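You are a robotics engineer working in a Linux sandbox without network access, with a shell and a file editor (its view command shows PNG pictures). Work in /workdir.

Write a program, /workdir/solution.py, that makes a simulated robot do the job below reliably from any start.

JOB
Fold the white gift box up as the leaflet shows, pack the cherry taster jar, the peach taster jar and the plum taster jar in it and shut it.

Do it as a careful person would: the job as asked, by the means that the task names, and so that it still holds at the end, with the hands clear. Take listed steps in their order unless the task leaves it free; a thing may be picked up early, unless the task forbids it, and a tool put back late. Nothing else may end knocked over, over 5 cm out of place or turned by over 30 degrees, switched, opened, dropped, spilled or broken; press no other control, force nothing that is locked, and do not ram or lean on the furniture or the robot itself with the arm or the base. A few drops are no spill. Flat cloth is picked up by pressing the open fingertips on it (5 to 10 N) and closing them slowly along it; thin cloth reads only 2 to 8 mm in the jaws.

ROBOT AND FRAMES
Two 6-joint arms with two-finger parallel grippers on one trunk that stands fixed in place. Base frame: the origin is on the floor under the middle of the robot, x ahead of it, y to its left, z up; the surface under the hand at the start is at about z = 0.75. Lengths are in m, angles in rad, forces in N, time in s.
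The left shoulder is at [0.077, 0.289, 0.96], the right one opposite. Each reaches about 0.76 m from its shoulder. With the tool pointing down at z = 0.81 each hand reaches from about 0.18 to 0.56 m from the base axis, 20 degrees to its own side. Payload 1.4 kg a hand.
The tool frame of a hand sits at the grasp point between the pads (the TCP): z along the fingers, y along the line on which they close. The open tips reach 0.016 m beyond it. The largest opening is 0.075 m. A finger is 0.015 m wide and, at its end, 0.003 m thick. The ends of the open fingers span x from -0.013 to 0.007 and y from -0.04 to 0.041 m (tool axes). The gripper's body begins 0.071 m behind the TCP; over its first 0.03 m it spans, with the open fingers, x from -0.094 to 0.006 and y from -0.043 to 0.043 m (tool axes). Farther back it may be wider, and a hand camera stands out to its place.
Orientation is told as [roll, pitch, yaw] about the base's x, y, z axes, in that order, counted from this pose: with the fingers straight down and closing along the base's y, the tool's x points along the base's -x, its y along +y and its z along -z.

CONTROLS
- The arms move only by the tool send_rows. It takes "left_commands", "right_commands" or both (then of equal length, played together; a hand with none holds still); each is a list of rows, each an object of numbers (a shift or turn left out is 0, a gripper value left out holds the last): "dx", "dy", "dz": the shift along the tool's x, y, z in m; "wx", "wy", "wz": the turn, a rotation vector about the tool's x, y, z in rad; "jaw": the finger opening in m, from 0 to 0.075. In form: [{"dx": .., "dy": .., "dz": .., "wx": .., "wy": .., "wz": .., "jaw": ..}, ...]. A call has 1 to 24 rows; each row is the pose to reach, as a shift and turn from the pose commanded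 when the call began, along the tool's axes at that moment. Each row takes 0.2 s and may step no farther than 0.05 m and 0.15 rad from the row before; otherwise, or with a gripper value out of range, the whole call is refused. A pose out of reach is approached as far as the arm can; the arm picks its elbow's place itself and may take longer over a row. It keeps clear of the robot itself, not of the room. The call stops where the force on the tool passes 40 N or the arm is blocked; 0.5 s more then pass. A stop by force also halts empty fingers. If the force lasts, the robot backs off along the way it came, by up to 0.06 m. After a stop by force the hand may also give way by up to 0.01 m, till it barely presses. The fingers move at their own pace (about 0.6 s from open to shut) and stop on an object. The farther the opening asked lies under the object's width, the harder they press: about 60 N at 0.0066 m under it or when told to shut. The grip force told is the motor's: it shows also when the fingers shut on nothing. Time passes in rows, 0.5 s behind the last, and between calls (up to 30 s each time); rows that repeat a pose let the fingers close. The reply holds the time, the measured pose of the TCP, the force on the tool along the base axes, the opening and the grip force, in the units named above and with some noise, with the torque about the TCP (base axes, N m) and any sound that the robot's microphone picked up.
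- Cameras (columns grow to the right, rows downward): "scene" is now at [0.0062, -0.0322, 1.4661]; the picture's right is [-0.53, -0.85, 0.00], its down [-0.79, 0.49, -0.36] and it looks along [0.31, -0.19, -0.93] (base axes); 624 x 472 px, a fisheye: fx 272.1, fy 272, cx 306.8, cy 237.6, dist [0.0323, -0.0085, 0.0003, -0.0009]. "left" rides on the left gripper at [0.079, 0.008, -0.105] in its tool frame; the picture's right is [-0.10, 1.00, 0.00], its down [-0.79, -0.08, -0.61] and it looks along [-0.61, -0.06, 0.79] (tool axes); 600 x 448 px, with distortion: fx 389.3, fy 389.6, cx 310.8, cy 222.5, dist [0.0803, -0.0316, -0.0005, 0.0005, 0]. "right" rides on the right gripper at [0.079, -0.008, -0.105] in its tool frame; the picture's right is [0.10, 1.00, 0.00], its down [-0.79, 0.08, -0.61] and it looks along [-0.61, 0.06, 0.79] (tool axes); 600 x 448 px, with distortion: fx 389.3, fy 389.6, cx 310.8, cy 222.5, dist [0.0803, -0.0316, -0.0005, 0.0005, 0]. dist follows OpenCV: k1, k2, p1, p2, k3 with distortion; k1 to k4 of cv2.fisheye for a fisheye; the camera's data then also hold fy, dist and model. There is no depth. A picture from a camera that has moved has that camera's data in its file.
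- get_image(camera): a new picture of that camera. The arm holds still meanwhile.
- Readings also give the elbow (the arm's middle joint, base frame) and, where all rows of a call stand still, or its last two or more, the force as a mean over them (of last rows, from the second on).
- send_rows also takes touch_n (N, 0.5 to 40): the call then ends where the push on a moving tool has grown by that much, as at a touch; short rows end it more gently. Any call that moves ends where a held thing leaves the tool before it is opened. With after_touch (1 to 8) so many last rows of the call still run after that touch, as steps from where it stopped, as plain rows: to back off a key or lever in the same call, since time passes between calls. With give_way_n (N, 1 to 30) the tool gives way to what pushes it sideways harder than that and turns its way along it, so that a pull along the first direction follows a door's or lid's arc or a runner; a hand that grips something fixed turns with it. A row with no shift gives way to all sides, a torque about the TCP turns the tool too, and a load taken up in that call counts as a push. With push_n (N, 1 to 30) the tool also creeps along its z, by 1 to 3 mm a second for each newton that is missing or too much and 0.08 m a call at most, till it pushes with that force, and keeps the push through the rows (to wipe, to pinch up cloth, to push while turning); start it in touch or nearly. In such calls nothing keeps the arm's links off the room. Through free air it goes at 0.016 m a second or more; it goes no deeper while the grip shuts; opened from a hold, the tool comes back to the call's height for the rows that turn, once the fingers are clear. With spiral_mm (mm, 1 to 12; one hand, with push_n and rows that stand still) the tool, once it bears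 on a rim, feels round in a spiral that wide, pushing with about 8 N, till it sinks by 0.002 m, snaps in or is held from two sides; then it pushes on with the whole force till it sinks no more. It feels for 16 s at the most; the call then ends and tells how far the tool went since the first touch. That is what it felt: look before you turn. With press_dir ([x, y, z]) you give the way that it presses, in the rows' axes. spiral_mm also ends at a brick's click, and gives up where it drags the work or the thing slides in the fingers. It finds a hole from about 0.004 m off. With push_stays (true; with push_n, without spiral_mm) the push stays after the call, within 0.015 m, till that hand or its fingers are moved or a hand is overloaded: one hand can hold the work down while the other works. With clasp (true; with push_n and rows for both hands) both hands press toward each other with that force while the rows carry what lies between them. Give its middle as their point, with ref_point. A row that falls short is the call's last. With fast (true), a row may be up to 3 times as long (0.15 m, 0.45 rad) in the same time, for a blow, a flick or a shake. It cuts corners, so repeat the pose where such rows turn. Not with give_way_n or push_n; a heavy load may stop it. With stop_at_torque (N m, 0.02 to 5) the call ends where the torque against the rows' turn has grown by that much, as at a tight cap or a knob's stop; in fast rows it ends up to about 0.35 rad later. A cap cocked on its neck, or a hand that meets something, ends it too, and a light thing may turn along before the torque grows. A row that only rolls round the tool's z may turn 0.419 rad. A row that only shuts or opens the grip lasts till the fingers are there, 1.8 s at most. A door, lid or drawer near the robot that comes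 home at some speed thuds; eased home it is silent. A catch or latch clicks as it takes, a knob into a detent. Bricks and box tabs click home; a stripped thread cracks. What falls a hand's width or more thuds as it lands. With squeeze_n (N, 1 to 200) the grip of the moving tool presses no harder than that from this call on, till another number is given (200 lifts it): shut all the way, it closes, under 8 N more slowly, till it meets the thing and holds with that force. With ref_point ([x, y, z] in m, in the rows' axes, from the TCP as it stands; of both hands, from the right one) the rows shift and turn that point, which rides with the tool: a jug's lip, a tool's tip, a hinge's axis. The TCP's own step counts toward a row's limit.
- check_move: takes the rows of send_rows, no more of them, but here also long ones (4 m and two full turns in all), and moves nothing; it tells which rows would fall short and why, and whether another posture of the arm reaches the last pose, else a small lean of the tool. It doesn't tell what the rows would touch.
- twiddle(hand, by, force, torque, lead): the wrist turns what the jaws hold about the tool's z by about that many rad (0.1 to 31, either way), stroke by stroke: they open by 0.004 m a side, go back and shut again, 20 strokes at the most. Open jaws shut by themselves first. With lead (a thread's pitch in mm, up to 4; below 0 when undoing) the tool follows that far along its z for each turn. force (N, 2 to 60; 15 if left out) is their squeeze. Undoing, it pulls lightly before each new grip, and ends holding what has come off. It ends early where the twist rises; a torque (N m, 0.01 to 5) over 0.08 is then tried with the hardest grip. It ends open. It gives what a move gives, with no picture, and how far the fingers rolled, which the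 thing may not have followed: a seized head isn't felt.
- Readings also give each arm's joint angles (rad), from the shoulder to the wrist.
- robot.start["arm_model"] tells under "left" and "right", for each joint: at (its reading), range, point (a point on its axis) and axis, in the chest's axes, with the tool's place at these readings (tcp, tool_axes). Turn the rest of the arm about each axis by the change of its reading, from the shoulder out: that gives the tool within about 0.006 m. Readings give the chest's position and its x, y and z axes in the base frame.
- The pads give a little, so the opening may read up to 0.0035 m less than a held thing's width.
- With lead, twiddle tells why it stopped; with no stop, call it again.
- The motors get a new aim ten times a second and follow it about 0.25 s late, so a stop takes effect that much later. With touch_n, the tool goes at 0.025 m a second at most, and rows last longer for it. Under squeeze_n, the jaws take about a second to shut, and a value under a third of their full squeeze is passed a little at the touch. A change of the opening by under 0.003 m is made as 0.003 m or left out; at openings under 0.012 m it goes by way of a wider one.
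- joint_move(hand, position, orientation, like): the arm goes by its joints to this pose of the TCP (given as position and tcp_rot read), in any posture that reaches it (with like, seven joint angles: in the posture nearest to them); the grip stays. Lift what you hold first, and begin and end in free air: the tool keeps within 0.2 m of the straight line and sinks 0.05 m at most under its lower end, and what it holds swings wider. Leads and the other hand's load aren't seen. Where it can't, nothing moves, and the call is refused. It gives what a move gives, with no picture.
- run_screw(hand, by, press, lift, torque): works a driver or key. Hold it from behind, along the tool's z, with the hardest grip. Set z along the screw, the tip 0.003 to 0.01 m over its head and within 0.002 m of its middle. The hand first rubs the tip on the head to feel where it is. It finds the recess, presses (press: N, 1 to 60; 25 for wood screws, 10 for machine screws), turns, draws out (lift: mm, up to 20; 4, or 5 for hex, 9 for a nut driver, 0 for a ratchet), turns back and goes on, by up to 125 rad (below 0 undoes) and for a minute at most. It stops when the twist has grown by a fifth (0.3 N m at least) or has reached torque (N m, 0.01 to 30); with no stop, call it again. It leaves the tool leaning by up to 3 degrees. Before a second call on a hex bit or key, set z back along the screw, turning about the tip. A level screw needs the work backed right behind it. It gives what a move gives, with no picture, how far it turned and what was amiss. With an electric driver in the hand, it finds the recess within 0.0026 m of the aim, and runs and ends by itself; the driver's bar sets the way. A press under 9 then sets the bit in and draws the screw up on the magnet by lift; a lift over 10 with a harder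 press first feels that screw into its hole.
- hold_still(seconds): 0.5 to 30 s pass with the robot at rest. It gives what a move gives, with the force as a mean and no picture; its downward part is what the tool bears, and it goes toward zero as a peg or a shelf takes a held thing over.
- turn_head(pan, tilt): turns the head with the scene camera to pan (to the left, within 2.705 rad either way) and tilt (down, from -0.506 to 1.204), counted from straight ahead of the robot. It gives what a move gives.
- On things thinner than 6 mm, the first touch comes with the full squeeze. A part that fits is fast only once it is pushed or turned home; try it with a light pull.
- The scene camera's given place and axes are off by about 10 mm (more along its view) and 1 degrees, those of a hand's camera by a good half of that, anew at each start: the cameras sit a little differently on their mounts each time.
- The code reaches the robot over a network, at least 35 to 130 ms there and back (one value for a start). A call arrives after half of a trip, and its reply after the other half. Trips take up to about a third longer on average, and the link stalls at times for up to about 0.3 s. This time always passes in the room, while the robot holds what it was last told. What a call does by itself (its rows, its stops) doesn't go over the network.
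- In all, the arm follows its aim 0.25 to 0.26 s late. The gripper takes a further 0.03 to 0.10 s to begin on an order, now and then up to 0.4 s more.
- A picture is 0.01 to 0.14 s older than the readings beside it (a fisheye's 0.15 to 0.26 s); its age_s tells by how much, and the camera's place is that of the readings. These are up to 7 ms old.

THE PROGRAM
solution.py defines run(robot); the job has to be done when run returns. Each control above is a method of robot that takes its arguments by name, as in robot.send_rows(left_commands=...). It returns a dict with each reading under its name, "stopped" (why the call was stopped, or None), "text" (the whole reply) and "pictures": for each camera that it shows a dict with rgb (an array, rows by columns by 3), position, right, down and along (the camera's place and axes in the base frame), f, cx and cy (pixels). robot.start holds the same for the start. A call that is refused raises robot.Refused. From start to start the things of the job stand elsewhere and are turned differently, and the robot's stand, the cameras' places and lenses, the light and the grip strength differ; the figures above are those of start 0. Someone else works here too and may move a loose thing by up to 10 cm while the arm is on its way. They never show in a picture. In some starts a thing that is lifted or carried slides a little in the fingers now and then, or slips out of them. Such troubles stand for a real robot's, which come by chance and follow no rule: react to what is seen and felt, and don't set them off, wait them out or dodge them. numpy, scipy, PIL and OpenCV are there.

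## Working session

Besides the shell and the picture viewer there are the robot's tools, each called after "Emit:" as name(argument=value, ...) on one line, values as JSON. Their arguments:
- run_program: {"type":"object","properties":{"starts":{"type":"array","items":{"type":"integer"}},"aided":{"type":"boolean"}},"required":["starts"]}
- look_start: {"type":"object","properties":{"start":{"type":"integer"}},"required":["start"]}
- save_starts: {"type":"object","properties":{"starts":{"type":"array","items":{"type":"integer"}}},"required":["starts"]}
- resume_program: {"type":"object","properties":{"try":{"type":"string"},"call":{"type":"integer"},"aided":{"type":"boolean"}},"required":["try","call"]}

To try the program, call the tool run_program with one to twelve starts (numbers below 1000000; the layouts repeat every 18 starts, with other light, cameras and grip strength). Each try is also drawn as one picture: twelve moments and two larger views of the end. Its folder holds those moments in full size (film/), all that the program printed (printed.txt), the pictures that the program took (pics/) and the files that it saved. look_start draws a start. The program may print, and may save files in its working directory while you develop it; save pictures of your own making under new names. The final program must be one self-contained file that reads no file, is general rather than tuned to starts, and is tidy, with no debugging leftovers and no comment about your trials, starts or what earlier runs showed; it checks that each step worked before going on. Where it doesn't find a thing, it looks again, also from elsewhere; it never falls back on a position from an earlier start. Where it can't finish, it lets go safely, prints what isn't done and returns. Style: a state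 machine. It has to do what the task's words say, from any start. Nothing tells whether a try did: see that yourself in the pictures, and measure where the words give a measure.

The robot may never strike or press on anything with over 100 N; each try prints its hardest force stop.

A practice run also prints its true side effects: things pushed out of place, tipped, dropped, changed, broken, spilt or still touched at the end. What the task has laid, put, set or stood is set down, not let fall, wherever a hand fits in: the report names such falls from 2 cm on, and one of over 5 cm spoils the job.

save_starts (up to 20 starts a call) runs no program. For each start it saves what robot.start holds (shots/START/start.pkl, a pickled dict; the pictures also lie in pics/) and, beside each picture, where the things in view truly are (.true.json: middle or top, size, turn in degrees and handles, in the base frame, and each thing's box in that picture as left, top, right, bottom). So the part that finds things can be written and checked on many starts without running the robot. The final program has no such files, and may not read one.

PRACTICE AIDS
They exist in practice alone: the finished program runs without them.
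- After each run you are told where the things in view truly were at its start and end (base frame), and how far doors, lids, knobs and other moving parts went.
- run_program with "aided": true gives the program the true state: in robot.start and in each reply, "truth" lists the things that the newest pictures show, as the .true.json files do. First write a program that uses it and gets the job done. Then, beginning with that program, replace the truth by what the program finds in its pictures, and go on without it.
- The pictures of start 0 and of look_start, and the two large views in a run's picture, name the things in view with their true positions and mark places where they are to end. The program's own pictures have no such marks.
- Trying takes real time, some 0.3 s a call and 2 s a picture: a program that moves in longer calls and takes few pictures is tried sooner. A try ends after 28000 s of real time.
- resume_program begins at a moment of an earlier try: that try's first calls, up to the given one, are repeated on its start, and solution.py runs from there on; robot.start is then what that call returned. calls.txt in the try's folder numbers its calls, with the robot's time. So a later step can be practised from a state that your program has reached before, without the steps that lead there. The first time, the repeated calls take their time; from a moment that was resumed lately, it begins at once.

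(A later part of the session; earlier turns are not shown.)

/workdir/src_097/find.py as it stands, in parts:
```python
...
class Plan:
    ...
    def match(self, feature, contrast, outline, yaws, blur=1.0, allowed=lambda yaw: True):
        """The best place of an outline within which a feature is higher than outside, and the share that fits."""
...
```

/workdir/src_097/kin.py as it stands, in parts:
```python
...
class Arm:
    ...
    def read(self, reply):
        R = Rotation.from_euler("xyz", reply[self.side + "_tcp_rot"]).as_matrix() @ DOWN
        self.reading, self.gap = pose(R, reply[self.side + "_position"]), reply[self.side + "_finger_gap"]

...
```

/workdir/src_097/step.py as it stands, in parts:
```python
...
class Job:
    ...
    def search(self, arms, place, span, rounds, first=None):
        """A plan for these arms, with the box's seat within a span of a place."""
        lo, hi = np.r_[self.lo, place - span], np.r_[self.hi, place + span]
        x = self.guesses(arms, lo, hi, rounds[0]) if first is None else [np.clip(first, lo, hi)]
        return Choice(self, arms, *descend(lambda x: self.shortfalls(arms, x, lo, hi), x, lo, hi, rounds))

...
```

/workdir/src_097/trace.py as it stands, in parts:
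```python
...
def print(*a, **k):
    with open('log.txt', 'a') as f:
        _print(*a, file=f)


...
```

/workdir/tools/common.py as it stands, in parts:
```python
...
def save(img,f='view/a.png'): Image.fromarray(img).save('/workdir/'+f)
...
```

View /workdir/view/a.png

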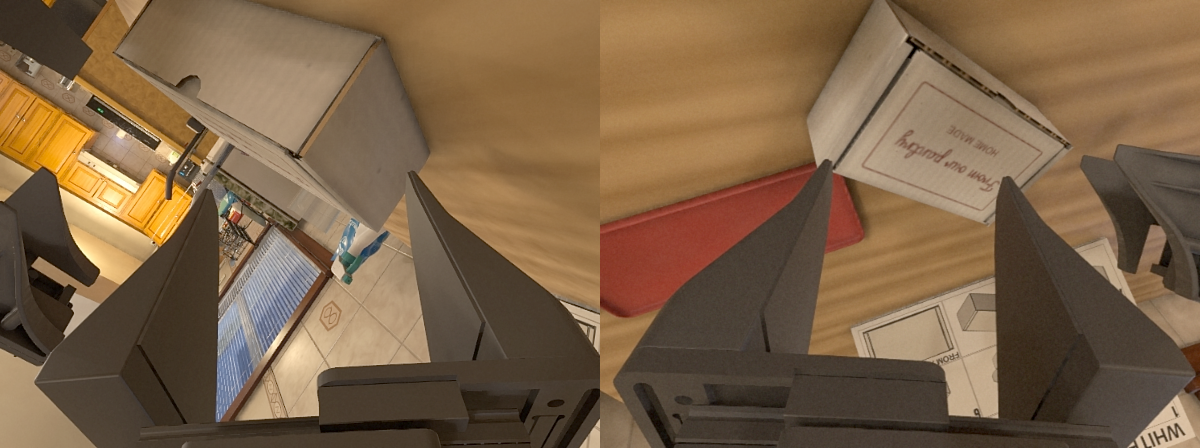

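```bash
cd /workdir && cat src/main.py
```

```text
# ---------------------------------------------------------------- the job, step by step

class Step:
    """A piece of folding: when it is due, how it is done, the angles that it should leave, and seats that suit both arms.

    Its seat has to suit the jobs ahead as well, and a step that latches a tab should end with a click.
    """

    def __init__(self, title, due, job, outcome, seats, tries=5, ahead=lambda box: [], latches=False):
        self.title, self.due, self.job, self.outcome, self.seats = title, due, job, outcome, seats
        self.tries, self.ahead, self.latches = tries, ahead, latches


def side_wall(side, angles):
    return dict(zip([(name, side) for name in ("outer", "top", "inner")], angles))


def latched(side):
    """The angles that a latched side wall holds."""
    return {**side_wall(side, (90, 86, 94)), ("front ear", side): 89.5, ("back ear", side): 89.5, "front": 90, "back": 90}


def rolled(box, side):
    return box["outer", side] > 78 and box["top", side] + box["inner", side] > 155


def eared(box):
    return max(box[name, side] for name in ("front ear", "back ear") for side in (1, -1)) > 40


SIDES = {1: "right", -1: "left"}
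PANS = 0.15, 0.15, 0.4, -0.1, 0.15
WORKSPACE = vec(0.43, -0.03, 0)
ALL_OVER = [WORKSPACE + vec(x, y, TABLE) for y in (-0.15, 0.05, -0.33, 0.25) for x in (0.09, -0.09)]
SLOTS = np.array([0, -44, 44]) * MM
# Where in their reach (x, y, yaw in degrees) the two arms have most room for each kind of work.
FRONT_SEATS = [(0.40, 0.11, 20), (0.39, 0.12, -150)]
BACK_SEATS = [(0.39, 0.05, 25), (0.40, 0.14, -155)]
EAR_SEATS = [(0.385, 0.11, -88)]
ROLL_SEATS = {1: [(0.37, 0.09, -74)], -1: [(0.40, -0.02, -86)]}
LID_SEATS = [(0.395, 0.0, -86), (0.39, 0.05, -122)]
JAR_SEATS = [(0.40, 0.03, -128), (0.40, 0.05, -55)]


def ear_step(wall, side):
    ear = (wall + " ear", side)
    return Step("fold the %s %s in" % (SIDES[side], ear[0]), lambda box: box[ear] < 76 and not rolled(box, side),
                lambda box: ear_job(box, wall, side), {ear: 88}, EAR_SEATS)


def tilt_step(side):
    return Step("raise the %s side wall" % SIDES[side], lambda box: box["outer", side] < 14,
                lambda box: tilt_job(box, side), {("outer", side): 21}, EAR_SEATS)


def roll_step(side):
    return Step("roll the %s side wall over" % SIDES[side], lambda box: not rolled(box, side),
                lambda box: roll_job(box, side), latched(side), ROLL_SEATS[side], tries=8, latches=True)


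def wing_step(side):
    return Step("fold the %s wing" % SIDES[side], lambda box: box["lid"] < 40 and box["wing", side] < 52,
                lambda box: wing_job(box, side), {("wing", side): 67}, LID_SEATS)


def crimp_step(side):
    return Step("crease the %s wing" % SIDES[side], lambda box: box["lid"] < 40 and box["wing", side] < 84,
                lambda box: crimp_wing_job(box, side), {("wing", side): 88}, LID_SEATS)


FOLDING = [
    Step("lift the floor off the table", lambda box: box["front"] < 14 and box["back"] < 5, pry_job, {"back": 8}, FRONT_SEATS,
         tries=7, ahead=lambda box: [raise_front_job(pried(box))]),
    Step("raise the front wall", lambda box: box["front"] < 14, raise_front_job, {"front": 25}, FRONT_SEATS, tries=6),
    Step("raise the back wall", lambda box: box["back"] < 35, raise_back_job, {"back": 48}, BACK_SEATS),
    Step("crease the front wall", lambda box: box["front"] < (60 if eared(box) else 80), crease_front_job,
         {"front": 95, ("front ear", 1): -40, ("front ear", -1): -40}, FRONT_SEATS),
    Step("crease the back wall", lambda box: box["back"] < (55 if eared(box) else 76), crease_back_job,
         {"back": 85, ("back ear", 1): -7, ("back ear", -1): -7}, [(0.45, 0.11, -14), (0.49, 0.06, -155)]),
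    *[ear_step(wall, side) for side in SIDES for wall in ("front", "back")],
    *map(tilt_step, SIDES), *map(roll_step, SIDES)]

SHUTTING = [
    *map(wing_step, SIDES),
    Step("fold the tuck", lambda box: box["lid"] < 40 and box["tuck"] < 28, tuck_job, {"tuck": 39}, LID_SEATS),
    Step("crease the tuck", lambda box: box["lid"] < 40 and box["tuck"] < 58, crimp_tuck_job, {"tuck": 70}, LID_SEATS),
    *map(crimp_step, SIDES),
    Step("shut the lid", lambda box: box["lid"] < 85, shut_job,
         {"lid": 90, "tuck": 89, ("wing", 1): 89, ("wing", -1): 89}, LID_SEATS)]


class State(Enum):
    SURVEY = auto()
    CALIBRATE = auto()
    INSPECT = auto()
    PLAN = auto()
    RESEAT = auto()
    FOLD = auto()
    SEEK_JAR = auto()
    RIGHT_JAR = auto()
    PICK_JAR = auto()
    PLACE_JAR = auto()
    RECOVER = auto()
    FINISH = auto()
    END = auto()


class Packer(Cell):
    """The state machine: each state is a method that does one thing and names the next state."""

    def __init__(self, robot):
        super().__init__(robot)
        self.calibrated = self.missing = False
        self.packed, self.clicked, self.counts = {}, set(), Counter()
        self.step = self.choice = self.pickup = None
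        self.loose, self.others, self.goals, self.lying = [], [], {}, {}

    def run(self, state=State.SURVEY):
        while state is not State.END:
            state = self.advance(state)
        left = self.left()
        print("Not done: " + "; ".join(left) if left else "The box is folded, packed and shut.")

    def advance(self, state):
        """Carry out one state; trouble leads to recovery, and trouble that keeps coming to the finish."""
        try:
            return getattr(self, "on_" + state.name.lower())()
        except (Trouble, self.rig.robot.Refused) as trouble:
            print("%s: %s" % (state.name.lower(), trouble))
            if state is State.FINISH:
                return State.END
            return State.FINISH if self.worn_out(str(trouble), 6) or self.worn_out("troubles", 25) else State.RECOVER

    def due(self, steps):
        """Those of some steps that are still to do; a tab that wasn't heard to click is pressed a few more times."""
        unheard = lambda step: step.latches and step not in self.clicked and self.counts[step] < 4
        untried = lambda step: step in SHUTTING and not self.counts[step]
        return [step for step in steps if step.due(self.box) or unheard(step) or untried(step)]

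    def left(self):
        """What is still to do."""
        titles = lambda steps: [step.title for step in self.due(steps)]
        return titles(FOLDING) + ["pack the %s jar" % name for name in LIDS if name not in self.packed] + titles(SHUTTING)

    def worn_out(self, what, most):
        """Count one more attempt at something; tells whether that was one too many."""
        self.counts[what] += 1
        return self.counts[what] > most

    def disturbed(self, shapes):
        """Whether some pictures speak against the box's known place; after two alarms in a row the close looks are trusted."""
        if stays(shapes, self.box) or self.worn_out("alarms", 2):
            del self.counts["alarms"]
        return "alarms" in self.counts

    def on_survey(self):
        """Find the things on the table; if that keeps failing, the head looks from other pans."""
        self.rig.scene_error = np.zeros(6)
        if self.worn_out("surveys", len(PANS)):
            return State.FINISH
        self.rig.take(self.rig.robot.turn_head(pan=PANS[self.counts["surveys"] - 1], tilt=1.2))
        self.box = Box(self.survey_table())
        return State.CALIBRATE

    def on_calibrate(self):
        """Calibrate on the flat blank, and find the other things again with the corrected scene camera."""
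        self.calibrate()
        self.survey_table()
        self.calibrated = True
        return State.PLAN

    def spreads(self, box, wide):
        """How far each crease may be from what is expected of it."""
        spread = {p.name: 18 if wide else 8 if abs(box[p.name]) > 3 else 2.5 for p in PANELS[1:]}
        spread["lid"] = max(spread["lid"], 6 * (box["back"] > 30))
        for step in self.clicked:
            spread.update(dict.fromkeys(step.outcome, 1.5))
        spread.update(dict.fromkeys(self.loose, 55))
        return np.r_[1e-3, list(spread.values())] * DEG

    def overlook(self, expected, spread):
        """The box as the scene camera shows it, if need be with the arms out of the way; else as it is expected."""
        for anywhere in (False, True):
            if anywhere:
                self.park(*self.upper_first())
            result = locate(self.shapes([]), expected, spread, self.others, anywhere)
            if result.share > 0.45 and result.found.sum() > 25:
                return result.box
        return expected

    def on_inspect(self):
        """Look at the box, from the head and then from new places with the hands, until the pictures agree on its state."""
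        expected, lost = self.box.folded({name: angle for step in self.clicked for name, angle in step.outcome.items()}), True
        for attempt in range(6):
            spread = self.spreads(expected, attempt > 2 or self.counts[self.step] > 1)
            if lost:
                self.box = self.overlook(expected, spread)
            shapes = self.glance(self.loose, [self.box] + self.others[:1])
            result = locate(shapes, expected.at(self.box.T), spread, self.others + [self.box], attempt > 1)
            lost = result.share < 0.45
            if not lost:
                self.box = result.box
            if result.share > 0.6 - 0.03 * attempt and (attempt > 1 or all(map(result.shows, self.loose[:1]))):
                for shape in shapes:
                    shape.teach(self.box)
                self.loose, self.others = [], []
                return State.PLAN
        raise Trouble("the box can't be made out")

    def delivery(self):
        """A free place on the box's floor for the next jar, clear of wings and tuck, and how far aside of it to lower it."""
        taken = np.array([foot[0] for foot in self.packed.values()] + [1.0])
        x = next((x for x in SLOTS if abs(taken - x).min() > 25 * MM), SLOTS[-1])
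        neighbour = taken[abs(taken - x).argmin()]
        clearance = (50 + 3 * self.counts["drops", self.wanted]) * MM - abs(x - neighbour)
        return vec(x, -4 * MM, CARD), np.sign(x - neighbour) * np.clip(clearance, 0, 14 * MM)

    def way_to(self, motions, seats, picky, moves):
        """The best plan for some motions: where the box is or, if that is poor, on a better seat.

        The more moves the box has made for them, the better that seat has to be.
        """
        job = Job(self, *motions)
        here = job.best()
        if moves > 8 or here.good and not picky:
            return here
        far = job.best([(x, y, yaw * DEG) for x, y, yaw in seats], np.array([0.08, 0.1, 0.45]))
        if far.room < 0.3:
            far = cheapest(far, job.best([(0.4, 0.12, yaw) for yaw in (-2.4, -0.8, 0.8, 2.4)], np.array([0.14, 0.18, 0.9])))
        here = cheapest(here, job.brought_here(far))
        cheaper = far.cost + 3 < 0.7 * here.cost and far.room > min(here.room, 0.4)
        roomier = far.good and not here.good and far.room > here.room + 0.12 + 0.06 * moves
        return far if roomier or cheaper and (picky or not here.good) else here

    def on_plan(self):
        """Find the next piece of work and a way to do it, where the box is or on a better seat.

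        The last two tries at a step are made on another seat.
        """
        self.wanted, self.step = None, next(iter(self.due(FOLDING + SHUTTING)), None)
        if self.step not in FOLDING and len(self.packed) < len(LIDS):
            self.wanted = next(name for name in LIDS if name not in self.packed)
            title, seats, picky = "pack the %s jar" % self.wanted, JAR_SEATS, False
            if self.missing:
                return State.SEEK_JAR
            if any(arm.laden for arm in self.arms):
                jobs, state = [[Ferry(self.box, None, *self.delivery(), (self.pickup.x[0],) * 2)]], State.PLACE_JAR
            elif self.wanted in self.lying:
                ways = [Upend(self, self.jars[self.wanted], self.lying[self.wanted], only_swing) for only_swing in (False, True)]
                jobs, state = [[max(ways, key=lambda way: min(Job(self, way).best().room, 0))]], State.RIGHT_JAR
            else:
                jobs, state = [[Ferry(self.box, self.jars[self.wanted], *self.delivery())]], State.PICK_JAR
        elif self.step:
            title, seats, picky, state = self.step.title, self.step.seats, self.counts[self.step] > 1, State.FOLD
            if self.counts[self.step] == self.step.tries - 2 and not self.worn_out(("changes", title), 1):
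                self.barred, self.goals = [self.box.seat()], {}
            look_ahead = self.counts["moves", title] < 5 and not self.counts[self.step]
            jobs = (self.step.ahead(self.box) if look_ahead else []) + [self.step.job(self.box)]
        else:
            return State.FINISH
        for motions in jobs:
            self.choice = self.way_to(motions, self.goals.get(title, seats), picky, self.counts["moves", title])
            if apart(self.choice.seat, self.box.seat()) > MM:
                self.goals[title] = [place_of(self.choice.seat) / [1, 1, DEG]]
                self.counts["moves", title] += 1
                return State.RESEAT
        self.barred = []
        if self.choice.room < 0:
            self.goals, self.counts["moves", title] = {}, 0
            raise Trouble("no way to " + title)
        return state

    def on_reseat(self):
        """Move the box toward the seat that the next piece of work needs; a seat that it can't reach is barred."""
        self.wanted = None
        choice = self.plan_move(self.choice.seat)
        if choice is None:
            self.barred, self.goals = self.barred + [self.choice.seat], {}
            return State.PLAN
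        if not self.disturbed(self.shapes([self.approach(choice)])):
            self.perform(choice)
        return State.INSPECT

    def on_fold(self):
        """Play the planned step, unless the box has been moved meanwhile."""
        step, before, clicks = self.step, self.box, self.rig.clicks
        if self.disturbed(self.shapes([self.approach(self.choice)])):
            return State.INSPECT
        if self.worn_out(step, step.tries):
            return State.FINISH
        self.clicked.discard(step)
        self.loose, self.others = list(step.outcome), [before] + part_way(before, step.outcome)
        try:
            self.perform(self.choice)
        finally:
            self.box = before.folded(step.outcome)
            if step.latches and self.rig.clicks > clicks:
                self.clicked.add(step)
                self.loose, self.others = [], []
        return State.INSPECT

    def see_jar(self, sight, around, span, least=FAINT):
        """Whether a picture shows the wanted jar near a place; then its foot is noted."""
        score, foot = find_jar(sight, self.wanted, self.level_at(around), span)
        if score > least:
            self.jars[self.wanted] = find_jar(sight, self.wanted, self.level_at(foot), 0.04)[1]
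        return score > least

    def see_lying_jar(self, sight, around):
        """Whether a picture shows the wanted jar on its side, and a second one from right above; then its pose is noted."""
        def sighting(sight, around, count):
            rough = find_lying_jar(sight, self.wanted, self.spots(around, count, 4 * MM), 24)[1]
            return find_lying_jar(sight, self.wanted, self.spots(rough, 6, MM), 90)

        score, foot, facing = sighting(sight, around, 35)
        if score > 0.62:
            score, foot, facing = sighting(self.look_down(foot), foot, 10)
            if score > 0.72 - 0.01 * self.counts["searches", self.wanted]:
                self.jars[self.wanted], self.lying[self.wanted] = foot, facing
        return self.wanted in self.lying

    def in_box(self):
        """Count the wanted jar as packed if it was last seen standing in the box."""
        foot = apply(inv(self.box.seat()), self.jars[self.wanted])
        if (abs(foot[:2]) < [0.075, 0.04]).all():
            self.packed[self.wanted] = foot
            del self.jars[self.wanted]
        return self.wanted in self.packed

    def on_seek_jar(self):
        """Look for the wanted jar from the head and then from close by.

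        At first only a clear sight of it standing in a likely place will do; later it may also lie, and anywhere.
        """
        if self.worn_out(("searches", self.wanted), 6):
            return State.FINISH
        self.missing, self.lying, searches = True, {}, self.counts["searches", self.wanted]
        self.park(*self.upper_first())
        last, sight = self.jars[self.wanted], self.rig.sight()
        if not self.see_jar(sight, last, 0.14):
            self.see_jar(sight, WORKSPACE, 0.36)
        box, tray_ends = self.box.T[:3, 3], apply(self.tray.seat, np.outer([0.07, -0.07], EY))
        least, further = max(FAINT, 0.4 - 0.05 * searches), searches > 1
        for place in [self.jars[self.wanted], box, last, *tray_ends, (last + box) / 2] + ALL_OVER * further:
            sight = self.look_down(place)
            if self.see_jar(sight, place, 0.14, least) or further and self.see_lying_jar(sight, place):
                self.missing = False
                self.in_box()
                return State.INSPECT
        return State.SEEK_JAR

    def on_right_jar(self):
        """Stand a fallen jar up, and look for it anew."""
        self.approach(self.choice)
        if self.worn_out(("rightings", self.wanted), 4):
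            return State.FINISH
        self.missing, self.counts["searches", self.wanted] = True, 0
        self.perform(self.choice)
        self.jars[self.wanted] = self.jars[self.wanted] + vec(*self.choice.x[:2], 0)
        return State.SEEK_JAR

    def on_pick_jar(self):
        """Look at the jar from just above it, take it and check the grip."""
        choice, planned = self.choice, self.jars[self.wanted]
        arm = self.approach(choice)
        if not self.see_jar(self.rig.sight(arm), planned, 0.06):
            return State.SEEK_JAR
        if self.worn_out(("picks", self.wanted), 8):
            return State.FINISH
        if norm(self.jars[self.wanted] - planned) > 15 * MM:
            return State.PLAN
        self.pickup = Choice(Job(self, Ferry(self.box, self.jars[self.wanted], None)), choice.arms, choice.x, choice.cost)
        self.perform(self.pickup)
        arm.laden = holds_jar(arm)
        return State.PLAN if arm.laden else State.SEEK_JAR

    def on_place_jar(self):
        """Check the grip and the box's place, stand the jar in the box and look whether it is there."""
        arm, slot = self.approach(self.choice), apply(self.box.seat(), self.delivery()[0])
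        arm.laden = holds_jar(arm)
        if not arm.laden:
            return State.SEEK_JAR
        if self.disturbed(self.shapes([arm])):
            return State.INSPECT
        self.counts["drops", self.wanted] += 1
        self.perform(self.choice)
        arm.laden, self.jars[self.wanted] = False, slot
        return State.PLAN if self.see_jar(self.rig.sight(arm), slot, 0.05) and self.in_box() else State.SEEK_JAR

    def on_recover(self):
        """Get the hands out of whatever went wrong, and look again."""
        for arm in self.upper_first():
            arm.laden = arm.laden and holds_jar(arm)
            try:
                self.park(arm)
            except Trouble:
                self.back_out(arm, arm.jaw)
        return State.INSPECT if self.calibrated else State.SURVEY

    def on_finish(self):
        """Put back a jar that is still held, and take the hands away."""
        for arm in self.arms:
            if arm.laden:
                keys = Job(self, Ferry(self.box, self.jars[self.wanted], None)).keys(np.r_[self.pickup.x[:-3], 0, 0, 0])[0][::-1]
                q = arm.solve(on_table(0, 0, 0) @ np.array([key.T for key in keys]))[0]
                self.travel(arm, q[0], keep_other=False)
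                for goal, key in zip(q[1:], keys[1:]):
                    self.rig.move(arm, goal, key.jaw, speed=0.05, rest=4)
                arm.laden = False
        self.park(*self.upper_first())
        return State.END


def holds_jar(arm):
    return 33 * MM < arm.gap < 48 * MM


def part_way(box, outcome):
    """States in which a step may leave a side flap that it didn't get home."""
    sides = [name[1] for name in outcome if name[0] == "inner"]
    curls = [(0, 0), (15, 15), (28, 38), (41, 63), (60, 70), (95, 65)]
    return [box.folded(side_wall(side, (outer, *curl))) for side in sides for outer in range(10, 91, 10) for curl in curls]


def run(robot):
    Packer(robot).run()
```

```bash
cd /workdir && grep -n -i "stop" runs/097_start189/calls.txt | head; grep -v -E "send_rows$|get_image$|hold_still$" runs/097_start189/calls.txt | head -20; cat exp/e46.py; echo ----; cat exp/e55.py; echo ----; cat mk.sh; echo; sed -n 66,101p src/dbg.py | cut -c1-260
```

```text
1 1.4 s turn_head
746 1769.2 s joint_move
def run(robot):
    Traced(Counted(robot)).run()
----
def run(robot):
    c = restore(robot, BLOB, Traced)
    c.rig.robot.n = 546
    c.rig.take(robot.start)
    for arm in c.arms:
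        arm.aim, arm.astray = arm.reading, True
    c.arms[0].jaw, c.wanted, c.missing = 0, "plum", True
    c.run(State.RECOVER)
----
#!/bin/bash
# mk.sh experiment.py [checkpoint.pkl]
cd /workdir; cat src/kin.py src/cam.py src/geo.py src/track.py src/look.py src/find.py src/plan.py src/rig.py src/step.py src/motions.py src/jobs.py src/cal.py src/cell.py src/main.py src/dbg.py src/trace.py $1 > solution.py
[ -n "$2" ] && python3 -c "
import sys,zlib,base64
print('BLOB=%r'%base64.b64encode(zlib.compress(open('$2','rb').read())).decode())" >> solution.py
python3 -m py_compile solution.py

            r = f(**k)
            truth(r)
            return r
        return call


def checkpoint(c, **more):
    start = {k: v for k, v in c.rig.robot.start.items() if k in ('arm_model', 'chest axes', 'chest position') or k.startswith(('left_', 'right_'))}
    start['pictures'] = {k: dict(v, rgb=np.zeros(v['rgb'].shape[:2]+(0,), np.uint8)) for k, v in c.rig.robot.start['pictures'].items()}
    d = dict(start=start, n=c.rig.robot.n, arms=[(a.error, a.aim, a.jaw, a.reading, a.gap) for a in c.arms], scene=c.rig.scene_error, box=(c.box.T, c.box.angles),
             things=[(s.seat, s.half, s.top, s.radius) for s in c.things], table=c.table, jars=c.jars, true=dict(TRUE), more=more, packed=getattr(c, 'packed', {}),
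             palettes=[zlib.compress(p.counts.tobytes()) for p in c.palettes.values()])
    pickle.dump(d, open('cp%d.pkl' % d['n'], 'wb'))


def restore(robot, d, cls=None):
    if isinstance(d, str):
        d = pickle.loads(zlib.decompress(base64.b64decode(d)))
    c = (cls or Packer)(Counted(robot, d['start'], d['n']))
    for a, v in zip(c.arms, d['arms']):
        a.error, a.aim, a.jaw, a.reading, a.gap = v
    for a in c.arms: a.lens.size, a.lens.rgb = np.array([600, 448]), np.zeros((448, 600, 3), np.uint8)
    c.rig.scene_error, c.box, c.table = d['scene'], Box(*d['box']), d['table']
    c.tray, c.leaflet = [Slab(*seat[:2, 3], heading(seat), *(2 * half), *rest) for seat, half, *rest in d['things'][:2]]
    c.leaflet.back[0] -= 0.42 * c.leaflet.back[2]
    c.jars, c.packed, c.calibrated = d.get('jars', {}), d.get('packed', {}), True
    if c.jars: c.tray.top = TRAY[2]
    c.rig.reply = robot.start
    TRUE.update(d['true'])
    c.more = d['more']
    c.clicked = {s for s in FOLDING if s.title in c.more.get('clicked', ()) or ('clicked' not in c.more and s.latches and not s.due(c.box))}
    for p, v in zip(c.palettes.values(), d.get('palettes', ())): p.counts = np.frombuffer(zlib.decompress(v), np.float32).reshape(p.counts.shape).copy()
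    return c


def explain(ch, limit=0.8):
```

```bash
cd /workdir && grep -n "^def \|^class " src/motions.py src/jobs.py; grep -n -A16 "^def crimp_tuck_job\|^def shut_job" src/jobs.py | head -90
```

```text
src/motions.py:13:def raised(T, height):
src/motions.py:17:class Motion:
src/motions.py:34:def inside(names, x, y):
src/motions.py:39:class Press(Motion):
src/motions.py:65:class Drag(Motion):
src/motions.py:106:class Pry(Motion):
src/motions.py:133:class Sweep(Motion):
src/motions.py:186:class Stroke(Motion):
src/motions.py:219:class Pinch(Motion):
src/motions.py:254:class Roll(Motion):
src/motions.py:320:class Ferry(Motion):
src/motions.py:360:class Upend(Motion):
src/motions.py:396:class Crimp(Motion):
src/motions.py:435:class Shut(Motion):
src/jobs.py:9:def pry_job(box):
src/jobs.py:14:def pried(box):
src/jobs.py:20:def raise_front_job(box):
src/jobs.py:25:def raise_back_job(box):
src/jobs.py:30:def crease_back_job(box):
src/jobs.py:40:def crease_front_job(box):
src/jobs.py:45:def ear_job(box, wall, side):
src/jobs.py:49:def pinch_front(box, states, downs, xs=(-72, 72)):
src/jobs.py:54:def pinch_side(box, side, states):
src/jobs.py:61:def move_jobs(box, stops):
src/jobs.py:77:def tilt_job(box, side):
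src/jobs.py:86:def roll_job(box, side):
src/jobs.py:94:def press_side(box, side, force, ys=(-30, 30)):
src/jobs.py:98:def wing_job(box, side):
src/jobs.py:106:def tuck_job(box, most=72):
src/jobs.py:115:def crimp_tuck_job(box):
src/jobs.py:119:def crimp_wing_job(box, side):
src/jobs.py:123:def shut_job(box):
115:def crimp_tuck_job(box):
116-    return (Crimp(box, "tuck"),)
117-
118-
119-def crimp_wing_job(box, side):
120-    return press_side(box, -side, 19, (-15, 15)), Crimp(box, ("wing", side), 152 if box["wing", side] < 76 else 160)
121-
122-
123:def shut_job(box):
124-    return (Shut(box),)
```

```bash
cd /workdir && sed -n 396,500p src/motions.py; sed -n 94,125p src/jobs.py
```

```text
class Crimp(Motion):
    """One finger pushes a half-folded flap of the lid over, the other passes behind the lid, and the two squeeze the crease."""
    # The lid's lean and the flap's angle; the finger's lever; the spare opening; the push.
    TUCK_WAY = [(13, 72, 39, 33, 4), (17, 98, 39, 18, 4.5), (17, 118, 37, 0, 5)]
    WING_WAY = [(7, 88, 27, 25, 3.5), (7, 108, 26, 10, 5), (7, 125, 26, 0, 5), (7, 143, 27, -1, 3)]

    def __init__(self, box, flap, most=None):
        self.box, self.flap = box.flat(), flap
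        self.panel, self.side = PANELS[INDEX[flap]], flap != "tuck" and flap[1]
        self.way = (self.WING_WAY + [(7, most, 28, -1.5, 1.5)] if self.side else self.TUCK_WAY)[int(box[flap] > 75):]
        self.push = vec(-0.85 * self.side, 0.15, -0.25) if self.side else -EZ
        place, lean = ((160, 178), sorted((-0.5 * self.side, -1.5 * self.side))) if self.side else ((-45, 45), (-0.7, 0.7))
        self.bounds = [place, lean, (-0.4, 0.4), (-0.3, 0.3), (-1, 1)]

    def keys(self, place, lean_x, lean_y, roll, flip):
        R = tool_turn(lean_x, lean_y, roll) @ turn(vec(0, 0, np.pi * (flip < 0)))

        def at(box, lever, jaw, gap):
            along = np.multiply.outer(place, abs(self.panel.axis))
            x, y, _ = np.moveaxis(self.panel.pivot / MM + lever * self.panel.out + along, -1, 0)
            return placed(R, box.spot(self.flap, x, y, -gap), vec(0, -np.sign(flip) * jaw / 2, TIP[2]))

        touch = dict(touched=("lid", self.flap), depth=60 * MM, speed=0.06, squeeze_n=20, persist=3)
        T = at(self.box, self.way[0][2], WIDE, 7)
        keys = [Key(WORK, backed(T, 45 * MM), WIDE, self.box), Key(WORK, T, WIDE, self.box, **touch)]
        for step in self.way:
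            lid, angle, lever, spare, push = step
            box, jaw = self.box.folded({"lid": lid, self.flap: angle}), (lever * np.sin(angle * DEG) + 3.5 + spare) * MM
            T = at(box, lever, jaw, 1)
            pause = dict(rest=3 * (angle > 90), dwell=8 * (step is self.way[-1]))
            keys.append(Key(WORK, T, jaw, box, push * self.push, **touch, **pause))
        box = self.box.folded({self.flap: 0.6 * angle})
        T = at(box, lever, WIDE, 9)
        return keys + [Key(WORK, T, WIDE, box, **touch, rest=2), Key(WORK, backed(T, 55 * MM), WIDE, box)]

    def flaws(self, place, lean_x, lean_y, roll, flip):
        return [(place - np.mean(self.bounds[0])) / np.ptp(self.bounds[0]) * 2, 3 * (lean_x + self.side), 4 * lean_y, 6 * roll]


class Shut(Motion):
    """The fingers squeeze the tuck toward the lid, lead it in behind the front wall and let it go; one pushes the lid down."""
    # Lid and tuck; for the fingers on the tuck and on the lid, the distance from the ridge and from the card;
    # the push forward and down.
    WAY = [(13, 88, (41, 1), (4, 22), 0, 3), (18, 108, (41, 1), (22, 9), 0.3, 4.3), (23, 120, (40, 0), (33, 0), 0.5, 4.5),
           (38, 121, (40, 0), (35, 0), 0.5, 4.5), (52, 121, (40, 0), (36, 0), 0.3, 4), (62, 120, (39, 0), (36, 0), 0, 4),
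           (70, 104, (22, 4), (36, 1), 0, 4.5), (78, 96, (8, 20), (36, 1), 0, 6), (90, 90, (3, 24), (36, 1), 0, 11)]

    def __init__(self, box):
        self.box, self.tucked = box.flat(), box["lid"] > 58 and box["lid"] + box["tuck"] > 160
        self.bounds = [(-40, 40), (-0.9, 0.9), (-0.9, 0.9), (-1, 1)]

    def keys(self, x, first_lean, last_lean, flip):
        def at(box, front, back, t):
            behind = box.spot("lid", x, 211.4 - back[0], -back[1])
            across = box.spot("tuck", x, 211.4 + front[0], -front[1]) - behind
            jaw, slope = np.minimum(norm(across), WIDE), np.arctan2(-across[..., 2], -across[..., 1])
            lean = first_lean + t * (last_lean - first_lean)
            R = turn(vec(slope, 0, 0)) @ tool_turn(lean, 0, 0) @ turn(vec(0, 0, np.pi * (flip < 0)))
            return placed(R, behind + across / 2), jaw

        def state(lid, tuck):
            wings = {("wing", s): max(self.box["wing", s], min(45 + lid, 88)) for s in (1, -1)}
            return self.box.folded({"lid": max(lid, self.box["lid"]), "tuck": tuck, **wings})

        touch = dict(touched=("lid", "tuck"), depth=45 * MM, speed=0.06, squeeze_n=25, persist=3)
        T, jaw = at(self.box, (0, 20), (36, 8), 1) if self.tucked else at(self.box, (40, 7), (-18, 30), 0)
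        keys = [Key(WORK, backed(T, 45 * MM), jaw, self.box), Key(WORK, T, jaw, self.box, **touch)]
        for i, (lid, tuck, front, back, ahead, down) in list(enumerate(self.WAY))[7 * self.tucked:]:
            box = state(lid, tuck)
            T, jaw = at(box, front, back, min(i / 5, 1))
            keys.append(Key(WORK, T, jaw, box, vec(0, -ahead, -down), **touch, rest=3 * (i in (1, 2, 5)), dwell=15 * (lid == 90)))
        return keys + [Key(WORK, raised(T, 4 * MM), jaw, box, **touch), Key(WORK, raised(T, 60 * MM), jaw, box)]

    def flaws(self, x, first_lean, last_lean, flip):
        return [x / 20, 2 * first_lean, 2 * last_lean, 2 * (first_lean - last_lean)]
def press_side(box, side, force, ys=(-30, 30)):
    return Press(box, ("top", side), (side * 158.5,) * 2, ys, -force * EZ, lying=False)


def wing_job(box, side):
    """Hold the far side wall down, take a wing and fold it past upright."""
    wing, flat = ("wing", side), box.flat()
    stops = [(flat.folded({wing: a}), -1.5 * EZ, None, 10 * (a > 110)) for a in (40, 80, 115, 70) if a > min(box[wing], 65)]
    ways = sorted((-np.pi / 2, -np.pi / 2 - side * 1.9))
    return press_side(box, -side, 12), Pinch(box, (wing,), sorted((side * 102, side * 122)), (150, 185), ways, stops)


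def tuck_job(box, most=72):
    """Take the tuck and fold it part way."""
    stops = []
    for lid, tuck in ((13, 20), (16, 45), (16, most), (7, 0.6 * most)):
        state = box.flat().folded({"lid": lid, "tuck": tuck})
        stops += [(state, -3 * (lid > 10) * EZ, None, 10 * (tuck == most))] * int(tuck > min(box["tuck"], 40))
    return (Pinch(box, ("tuck",), (-68, 68), (228, 254), (-np.pi, 0), stops),)


def crimp_tuck_job(box):
    return (Crimp(box, "tuck"),)


def crimp_wing_job(box, side):
    return press_side(box, -side, 19, (-15, 15)), Crimp(box, ("wing", side), 152 if box["wing", side] < 76 else 160)


def shut_job(box):
    return (Shut(box),)
```

```bash
cd /workdir && sed -n 728,760p runs/097_start189/calls.txt | tr '\n' ';'; ls runs/097_start189/pics | grep png | tail -32 | tr '\n' ' '; python3 - <<'E'
from PIL import Image
import numpy as np, cv2
rows=[]
for ns in (('710_right.png','711_left.png','715_right.png'),('736_left.png','737_right.png','741_right.png')):
    ims=[]
    for n in ns:
        im=np.array(Image.open(f'/workdir/runs/097_start190/pics/{n}').convert('RGB'))[:400,30:570]
        im=(255*(im/255.)**0.65).astype('uint8').copy(); cv2.putText(im,n,(3,14),0,0.5,(255,255,0),1); ims.append(im)
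    rows.append(np.hstack(ims))
Image.fromarray(np.vstack(rows)).save('/workdir/view/a.png')
E
```

```text
728 1726.7 s send_rows;729 1735.3 s hold_still;730 1737.2 s send_rows;731 1738.4 s send_rows;732 1740.3 s send_rows;733 1740.4 s get_image;734 1746.0 s send_rows;735 1749.7 s send_rows;736 1749.8 s get_image;737 1750.0 s get_image;738 1750.1 s get_image;739 1758.6 s send_rows;740 1758.7 s get_image;741 1758.9 s get_image;742 1760.2 s send_rows;743 1761.3 s send_rows;744 1764.3 s send_rows;745 1768.4 s send_rows;746 1769.2 s joint_move;747 1770.2 s send_rows;748 1771.6 s send_rows;749 1772.8 s send_rows;750 1774.5 s send_rows;751 1776.1 s send_rows;752 1777.5 s send_rows;753 1779.0 s send_rows;754 1787.6 s hold_still;755 1789.4 s send_rows;756 1790.8 s send_rows;757 1792.6 s send_rows;758 1792.7 s get_image;759 1798.4 s send_rows;760 1802.7 s send_rows;705_right.png 706_scene.png 709_left.png 710_scene.png 718_scene.png 721_right.png 722_left.png 723_scene.png 726_right.png 727_scene.png 733_scene.png 737_left.png 738_right.png 739_scene.png 741_left.png 742_scene.png 759_scene.png 762_right.png 763_left.png 764_scene.png 766_right.png 767_scene.png 784_scene.png 787_left.png 788_right.png 789_scene.png 792_right.png 793_scene.png 805_scene.png 808_left.png 809_right.png 810_scene.png 
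```

View /workdir/view/a.png

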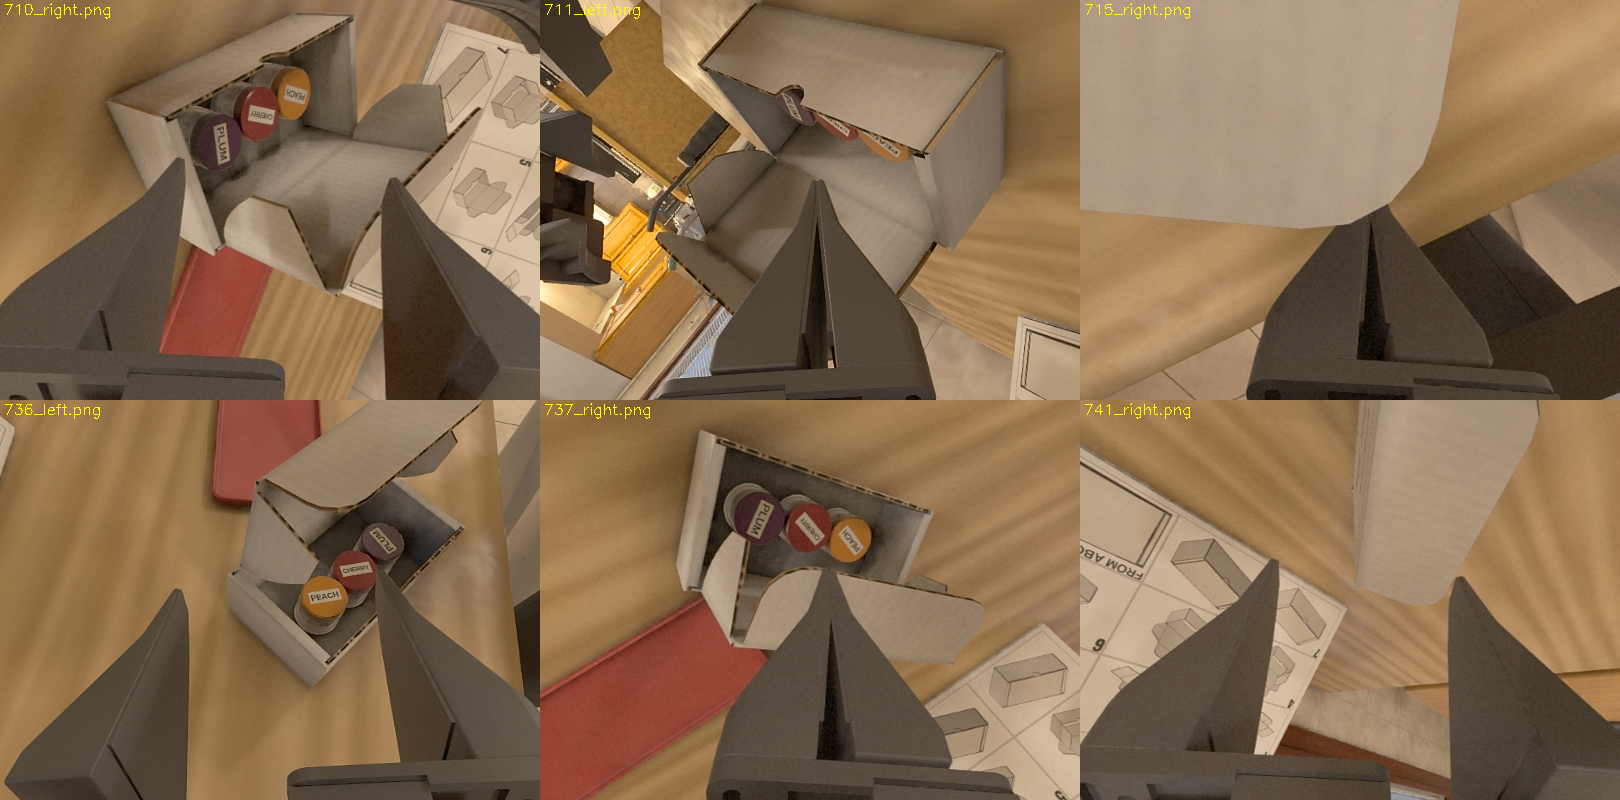

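```bash
cd /workdir && grep -n -B3 -A14 "do Shut" runs/092_start17[0-9]/printed.txt | head -40 | cut -c1-250
```

```text
(no output)
```

```bash
cd /workdir && ls runs | grep -E "^(088|091|092)" | tr '\n' ' '; ls runs/092_start172 | head -12 | tr '\n' ' '; sed -n 1,25p tools/log.py | cut -c1-200
```

```text
088_start144 088_start145 088_start146 088_start148 088_start149 088_start150 088_start151 088_start156 088_start159 088_start161 091_start162 091_start163 091_start164 091_start165 091_start166 091_start167 091_start168 091_start169 091_start170 091_start171 092_start172 092_start173 092_start174 092_start175 092_start176 092_start177 092_start178 092_start179 092_start180 092_start181 calls.txt cp100.pkl cp117.pkl cp131.pkl cp145.pkl cp162.pkl cp179.pkl cp194.pkl cp212.pkl cp227.pkl cp244.pkl cp259.pkl #!/usr/bin/env python3
# log.py RUN START [from to] [-v]: compact log
import sys,re,glob,os
a=[x for x in sys.argv[1:] if x[0]!='-']; v='-v' in sys.argv
d=glob.glob('/workdir/runs/%s_start%s'%(a[0],a[1]))[0]
f=d+'/log.txt' if os.path.exists(d+'/log.txt') else d+'/printed.txt'
lo,hi=(int(a[2]),int(a[3])) if len(a)>2 else (0,1e9)
t=0; last={}
for l in open(f):
    l=l.rstrip(); m=re.match(r'(\d+) ',l)
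    if m: t=int(m[1])
    if not lo<=t<=hi: continue
    if not v and ('   . ' in l or re.match(r'\d+ (--|do) ',l)): continue
    if not v and ' look1 ' in l[:12] and float(l.split()[2][2:])>0.45: continue
    if ' look' in l[:12] and ' box(' in l:
        head,rest=l.split(' box(',1); w=head.split(); cur=dict(x.split('=') for x in w[3:] if '=' in x)
        ch=' '.join('%s=%s'%(k,x) for k,x in cur.items() if abs(int(x)-int(last.get(k,0)))>4); last=cur
        p=rest.split(')')[0].split(); e=rest.split('ERR')[1].split() if 'ERR' in rest else []
        bad=[x for x in e[3:-2] if abs(int(re.search(r'[+-]\d+',x)[0]))>6]
        l='%s L%s %s (%s %s %s) E%s %s'%(w[0],w[2][3:],ch,p[0][1:],p[1],p[3],','.join(e[:2]),' '.join(bad))
    l=l.replace('plan ','P ').replace(' the ',' ').replace('cost ','').replace('room ','').replace('0.','.')
    print(l[:int(os.environ.get('W',170))])
```

```bash
cd /workdir && grep -n -A16 "do Shut" runs/092_start172/log.txt | cut -c1-230 | head -30
```

```text
555:1654 do Shut l -0.78 0.21 0.10 0.48 0.37 0.01 -1.55
556-1656    . l -2,39,182 F 0,0,0 g66 ft7/1 | F=90 B=90 L=5 TK=69 lO=90 lT=84 lI=95 lW=92 rT=83 rI=97 rW=91 (359 2 y-89 t0)
557-1658    . l -2,21,151 F 0,0,-1 g66 ft7/1 | F=90 B=91 L=13 TK=93 lO=90 lT=84 lI=95 lW=92 rT=83 rI=97 rW=91 (359 2 y-89 t0)
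558-1659    . l -4,9,132 F 0,0,-2 g51 ft4/2 | F=90 B=91 L=15 TK=109 lO=90 lT=84 lI=95 lW=92 rT=83 rI=97 rW=91 (359 2 y-89 t0)
559-1661    . l -2,9,127 F 0,0,-5 g39 ft4/1 | F=90 B=91 L=18 TK=118 lO=90 lT=84 lI=95 lW=92 rT=83 rI=97 rW=91 (359 2 y-89 t0)
560-1663    . l -3,-16,95 F 1,1,-5 g40 ft5/1 | F=90 B=91 L=48 TK=122 lO=90 lT=84 lI=95 lW=92 rT=83 rI=97 rW=91 (359 2 y-89 t0)
561-1664    . l -3,-21,83 F 1,2,-5 g40 ft5/1 | F=90 B=91 L=58 TK=120 lO=90 lT=84 lI=95 lW=92 rT=83 rI=97 rW=91 (359 2 y-89 t0)
562-1667    . l -3,-34,74 F 0,-1,-2 g58 ft5/1 | F=90 B=91 L=77 TK=100 lO=90 lT=84 lI=95 lW=92 rfe=90 rT=83 rW=91 (359 2 y-89 t0)
563-1684    . l -3,-38,57 F 0,-1,-8 g62 ft8/1 | F=89 B=91 L=91 TK=88 lO=90 lT=84 lI=95 lW=92 rfe=89 rT=83 rW=91 (359 2 y-89 t0)
564-1685    . l -5,-42,64 F 0,0,2 g62 ft4/1 | F=89 B=91 L=91 TK=88 lO=90 lT=84 lI=95 lW=92 rfe=89 rT=83 rW=91 (359 2 y-89 t0)
565-1687    . l -3,-41,120 F 0,0,1 g62 ft2/0 | F=89 B=91 L=91 TK=88 lO=90 lT=84 lI=95 lW=92 rfe=89 rT=83 rW=91 (359 2 y-89 t0)
566-1687 -- INSPECT n744 
567-1687 look1 sh0.83 F=90 B=91 L=54 TK=92 rfe=90 rbe=90 rW=89 rO=90 rT=86 rI=94 lfe=90 lbe=90 lW=89 lO=91 lT=86 lI=94 box(0.367 0.007 0.749 y-88 t0) ERR 8 5 y0.5 L-37 cpu 1
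568-1692 look3 sh0.84 F=88 B=90 L=89 TK=89 rfe=90 rbe=90 rW=67 rO=89 rT=86 rI=94 lfe=90 lbe=90 lW=108 lO=90 lT=86 lI=94 box(0.365 0.007 0.750 y-89 t0) ERR 6 5 y0.3 rW-23 lW+15 cpu 1
569-1692 -- PLAN n750 
570-1692 -- FINISH n750 
571-The box is folded, packed and shut.
```

```bash
cd /workdir && python3 - <<'E'
import glob,re,os
for d in sorted(glob.glob('runs/0[789][0-9]_start*')):
    f=d+'/log.txt'
    if not os.path.exists(f): continue
    L=open(f).read().split('\n')
    for i,l in enumerate(L):
        if 'do Shut' in l:
            seg=[]
            for m in L[i+1:]:
                if '   . ' not in m:
                    if re.match(r'\d+ (--|do) ',m): break
                    continue
                seg.append(m)
            g=lambda s,k:(re.search(r' %s=(-?\d+)'%k,s) or [0,'?'])[1]
            if len(seg)<3: continue
            print(d[5:].replace('start',''), l.split()[3], 'TK0',g(seg[0],'TK'),'max',max(int(g(s,'TK')) for s in seg if g(s,'TK')!='?'),'W',g(seg[0],'lW'),g(seg[0],'rW'),'| L',*[g(s,'L') for s in seg[-3:]],'TK',g(seg[-1],'TK'), re.search(r'F (\S+)',seg[-3])[1])
E
```

```text
074_12 l TK0 72 max 150 W 68 95 | L 17 17 11 TK 84 1,-2,-13
074_12 l TK0 78 max 116 W 101 95 | L 59 59 37 TK 84 1,-1,-16
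074_12 l TK0 84 max 116 W 100 100 | L 59 59 39 TK 84 2,-2,-16
074_12 r TK0 84 max 107 W 100 ? | L 39 34 28 TK 84 0,0,-9
074_3 l TK0 72 max 127 W 96 96 | L 91 91 91 TK 88 0,-1,-9
074_8 l TK0 67 max 116 W 98 96 | L 92 92 92 TK 88 0,-1,-8
075_18 l TK0 73 max 126 W 92 93 | L 92 92 92 TK 88 0,-1,-7
075_24 l TK0 72 max 126 W 90 92 | L 92 91 91 TK 88 0,-1,-8
075_27 r TK0 69 max 127 W 95 93 | L 92 92 92 TK 88 0,-1,-9
075_28 r TK0 71 max 129 W 97 94 | L 92 92 92 TK 88 0,-1,-11
076_23 l TK0 73 max 127 W 92 91 | L 92 92 92 TK 88 0,-1,-8
076_25 l TK0 71 max 124 W 92 90 | L 92 92 92 TK 88 1,-2,-8
076_32 l TK0 72 max 120 W 92 92 | L 92 92 92 TK 88 0,0,-9
076_32 r TK0 88 max 88 W 92 ? | L 92 92 92 TK 88 -1,0,-10
080_67 r TK0 70 max 126 W 92 93 | L 91 91 91 TK 88 -1,-1,-8
080_69 l TK0 72 max 116 W 101 95 | L 91 91 91 TK 88 0,-1,-7
080_70 l TK0 72 max 129 W 93 91 | L 91 91 91 TK 88 0,-1,-8
080_71 l TK0 71 max 126 W 95 93 | L 91 91 91 TK 88 0,-1,-7
080_71 l TK0 88 max 88 W ? 93 | L 92 92 92 TK 88 0,1,-9
086_147 l TK0 73 max 128 W 91 91 | L 92 92 92 TK 88 0,-1,-8
086_152 r TK0 68 max 116 W 98 94 | L 92 92 92 TK 88 -1,-1,-10
086_152 l TK0 88 max 88 W ? 93 | L 92 92 92 TK 88 -1,0,-10
086_153 r TK0 69 max 124 W 96 93 | L 92 92 92 TK 88 0,-1,-9
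086_154 l TK0 68 max 130 W 91 93 | L 91 91 91 TK 88 0,-1,-7
086_155 l TK0 70 max 123 W 92 89 | L 92 91 91 TK 88 0,-1,-8
086_157 l TK0 73 max 125 W 91 90 | L 91 91 91 TK 88 0,-1,-9
086_160 r TK0 68 max 122 W 92 91 | L 92 92 92 TK 88 0,-1,-10
088_144 l TK0 72 max 127 W 92 93 | L 91 91 91 TK 88 0,-1,-8
088_145 l TK0 73 max 128 W 86 89 | L 91 91 91 TK 88 0,-1,-9
088_145 l TK0 88 max 88 W ? 89 | L 92 92 92 TK 88 0,0,-9
088_146 l TK0 71 max 128 W 91 94 | L 92 92 92 TK 88 1,-1,-7
088_148 l TK0 72 max 132 W 91 90 | L 92 92 92 TK 88 0,-1,-8
088_148 l TK0 88 max 88 W ? 90 | L 92 92 92 TK 88 1,0,-9
088_149 l TK0 68 max 124 W 91 89 | L 92 92 92 TK 88 0,0,-8
088_151 l TK0 69 max 126 W 92 88 | L 92 92 92 TK 88 0,-1,-9
088_156 l TK0 72 max 127 W 93 92 | L 92 91 91 TK 88 0,-1,-8
088_159 l TK0 74 max 125 W 90 89 | L 92 92 92 TK 88 0,-1,-8
088_161 l TK0 73 max 130 W 92 92 | L 91 91 91 TK 88 0,-1,-8
091_163 l TK0 73 max 127 W 90 89 | L 92 92 92 TK 88 0,-1,-9
091_163 r TK0 88 max 88 W 90 ? | L 92 92 92 TK 88 -1,0,-10
091_164 l TK0 71 max 125 W 87 87 | L 92 92 92 TK 88 0,0,-7
091_165 l TK0 71 max 127 W 92 89 | L 91 91 91 TK 88 0,-1,-8
091_166 l TK0 73 max 124 W 93 88 | L 91 91 91 TK 88 0,-1,-8
091_167 l TK0 71 max 126 W 93 90 | L 92 91 91 TK 88 1,0,-9
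091_168 l TK0 73 max 127 W 94 93 | L 91 91 91 TK 88 0,-1,-8
091_169 l TK0 69 max 125 W 93 90 | L 92 92 92 TK 88 0,-1,-8
091_169 r TK0 88 max 88 W 93 ? | L 92 92 92 TK 88 0,0,-9
091_169 r TK0 88 max 88 W 93 ? | L 92 92 92 TK 88 0,1,-10
091_170 l TK0 72 max 128 W 96 92 | L 91 91 91 TK 88 0,-2,-6
091_171 l TK0 68 max 118 W 92 91 | L 91 91 91 TK 88 0,-2,-7
092_172 l TK0 69 max 122 W 92 91 | L 91 91 91 TK 88 0,-1,-8
092_174 l TK0 71 max 128 W 92 91 | L 91 91 91 TK 88 0,-1,-8
092_174 l TK0 88 max 88 W ? 91 | L 92 92 92 TK 88 0,0,-9
092_175 l TK0 69 max 126 W 93 92 | L 92 91 91 TK 88 0,-1,-9
092_176 l TK0 69 max 119 W 93 86 | L 91 91 91 TK 88 1,-1,-9
092_177 r TK0 70 max 128 W 90 91 | L 92 92 92 TK 88 0,-1,-10
092_178 l TK0 70 max 121 W 91 93 | L 92 91 91 TK 88 0,-1,-7
092_179 l TK0 71 max 125 W 93 91 | L 91 91 91 TK 88 0,-1,-8
092_180 r TK0 68 max 130 W 95 93 | L 92 92 92 TK 88 0,-1,-9
092_181 l TK0 72 max 128 W 90 90 | L 92 92 92 TK 88 0,-1,-8
092_181 l TK0 88 max 88 W ? 90 | L 92 92 92 TK 88 0,0,-8
096_173 l TK0 73 max 126 W 91 92 | L 91 91 91 TK 88 0,-1,-8
```

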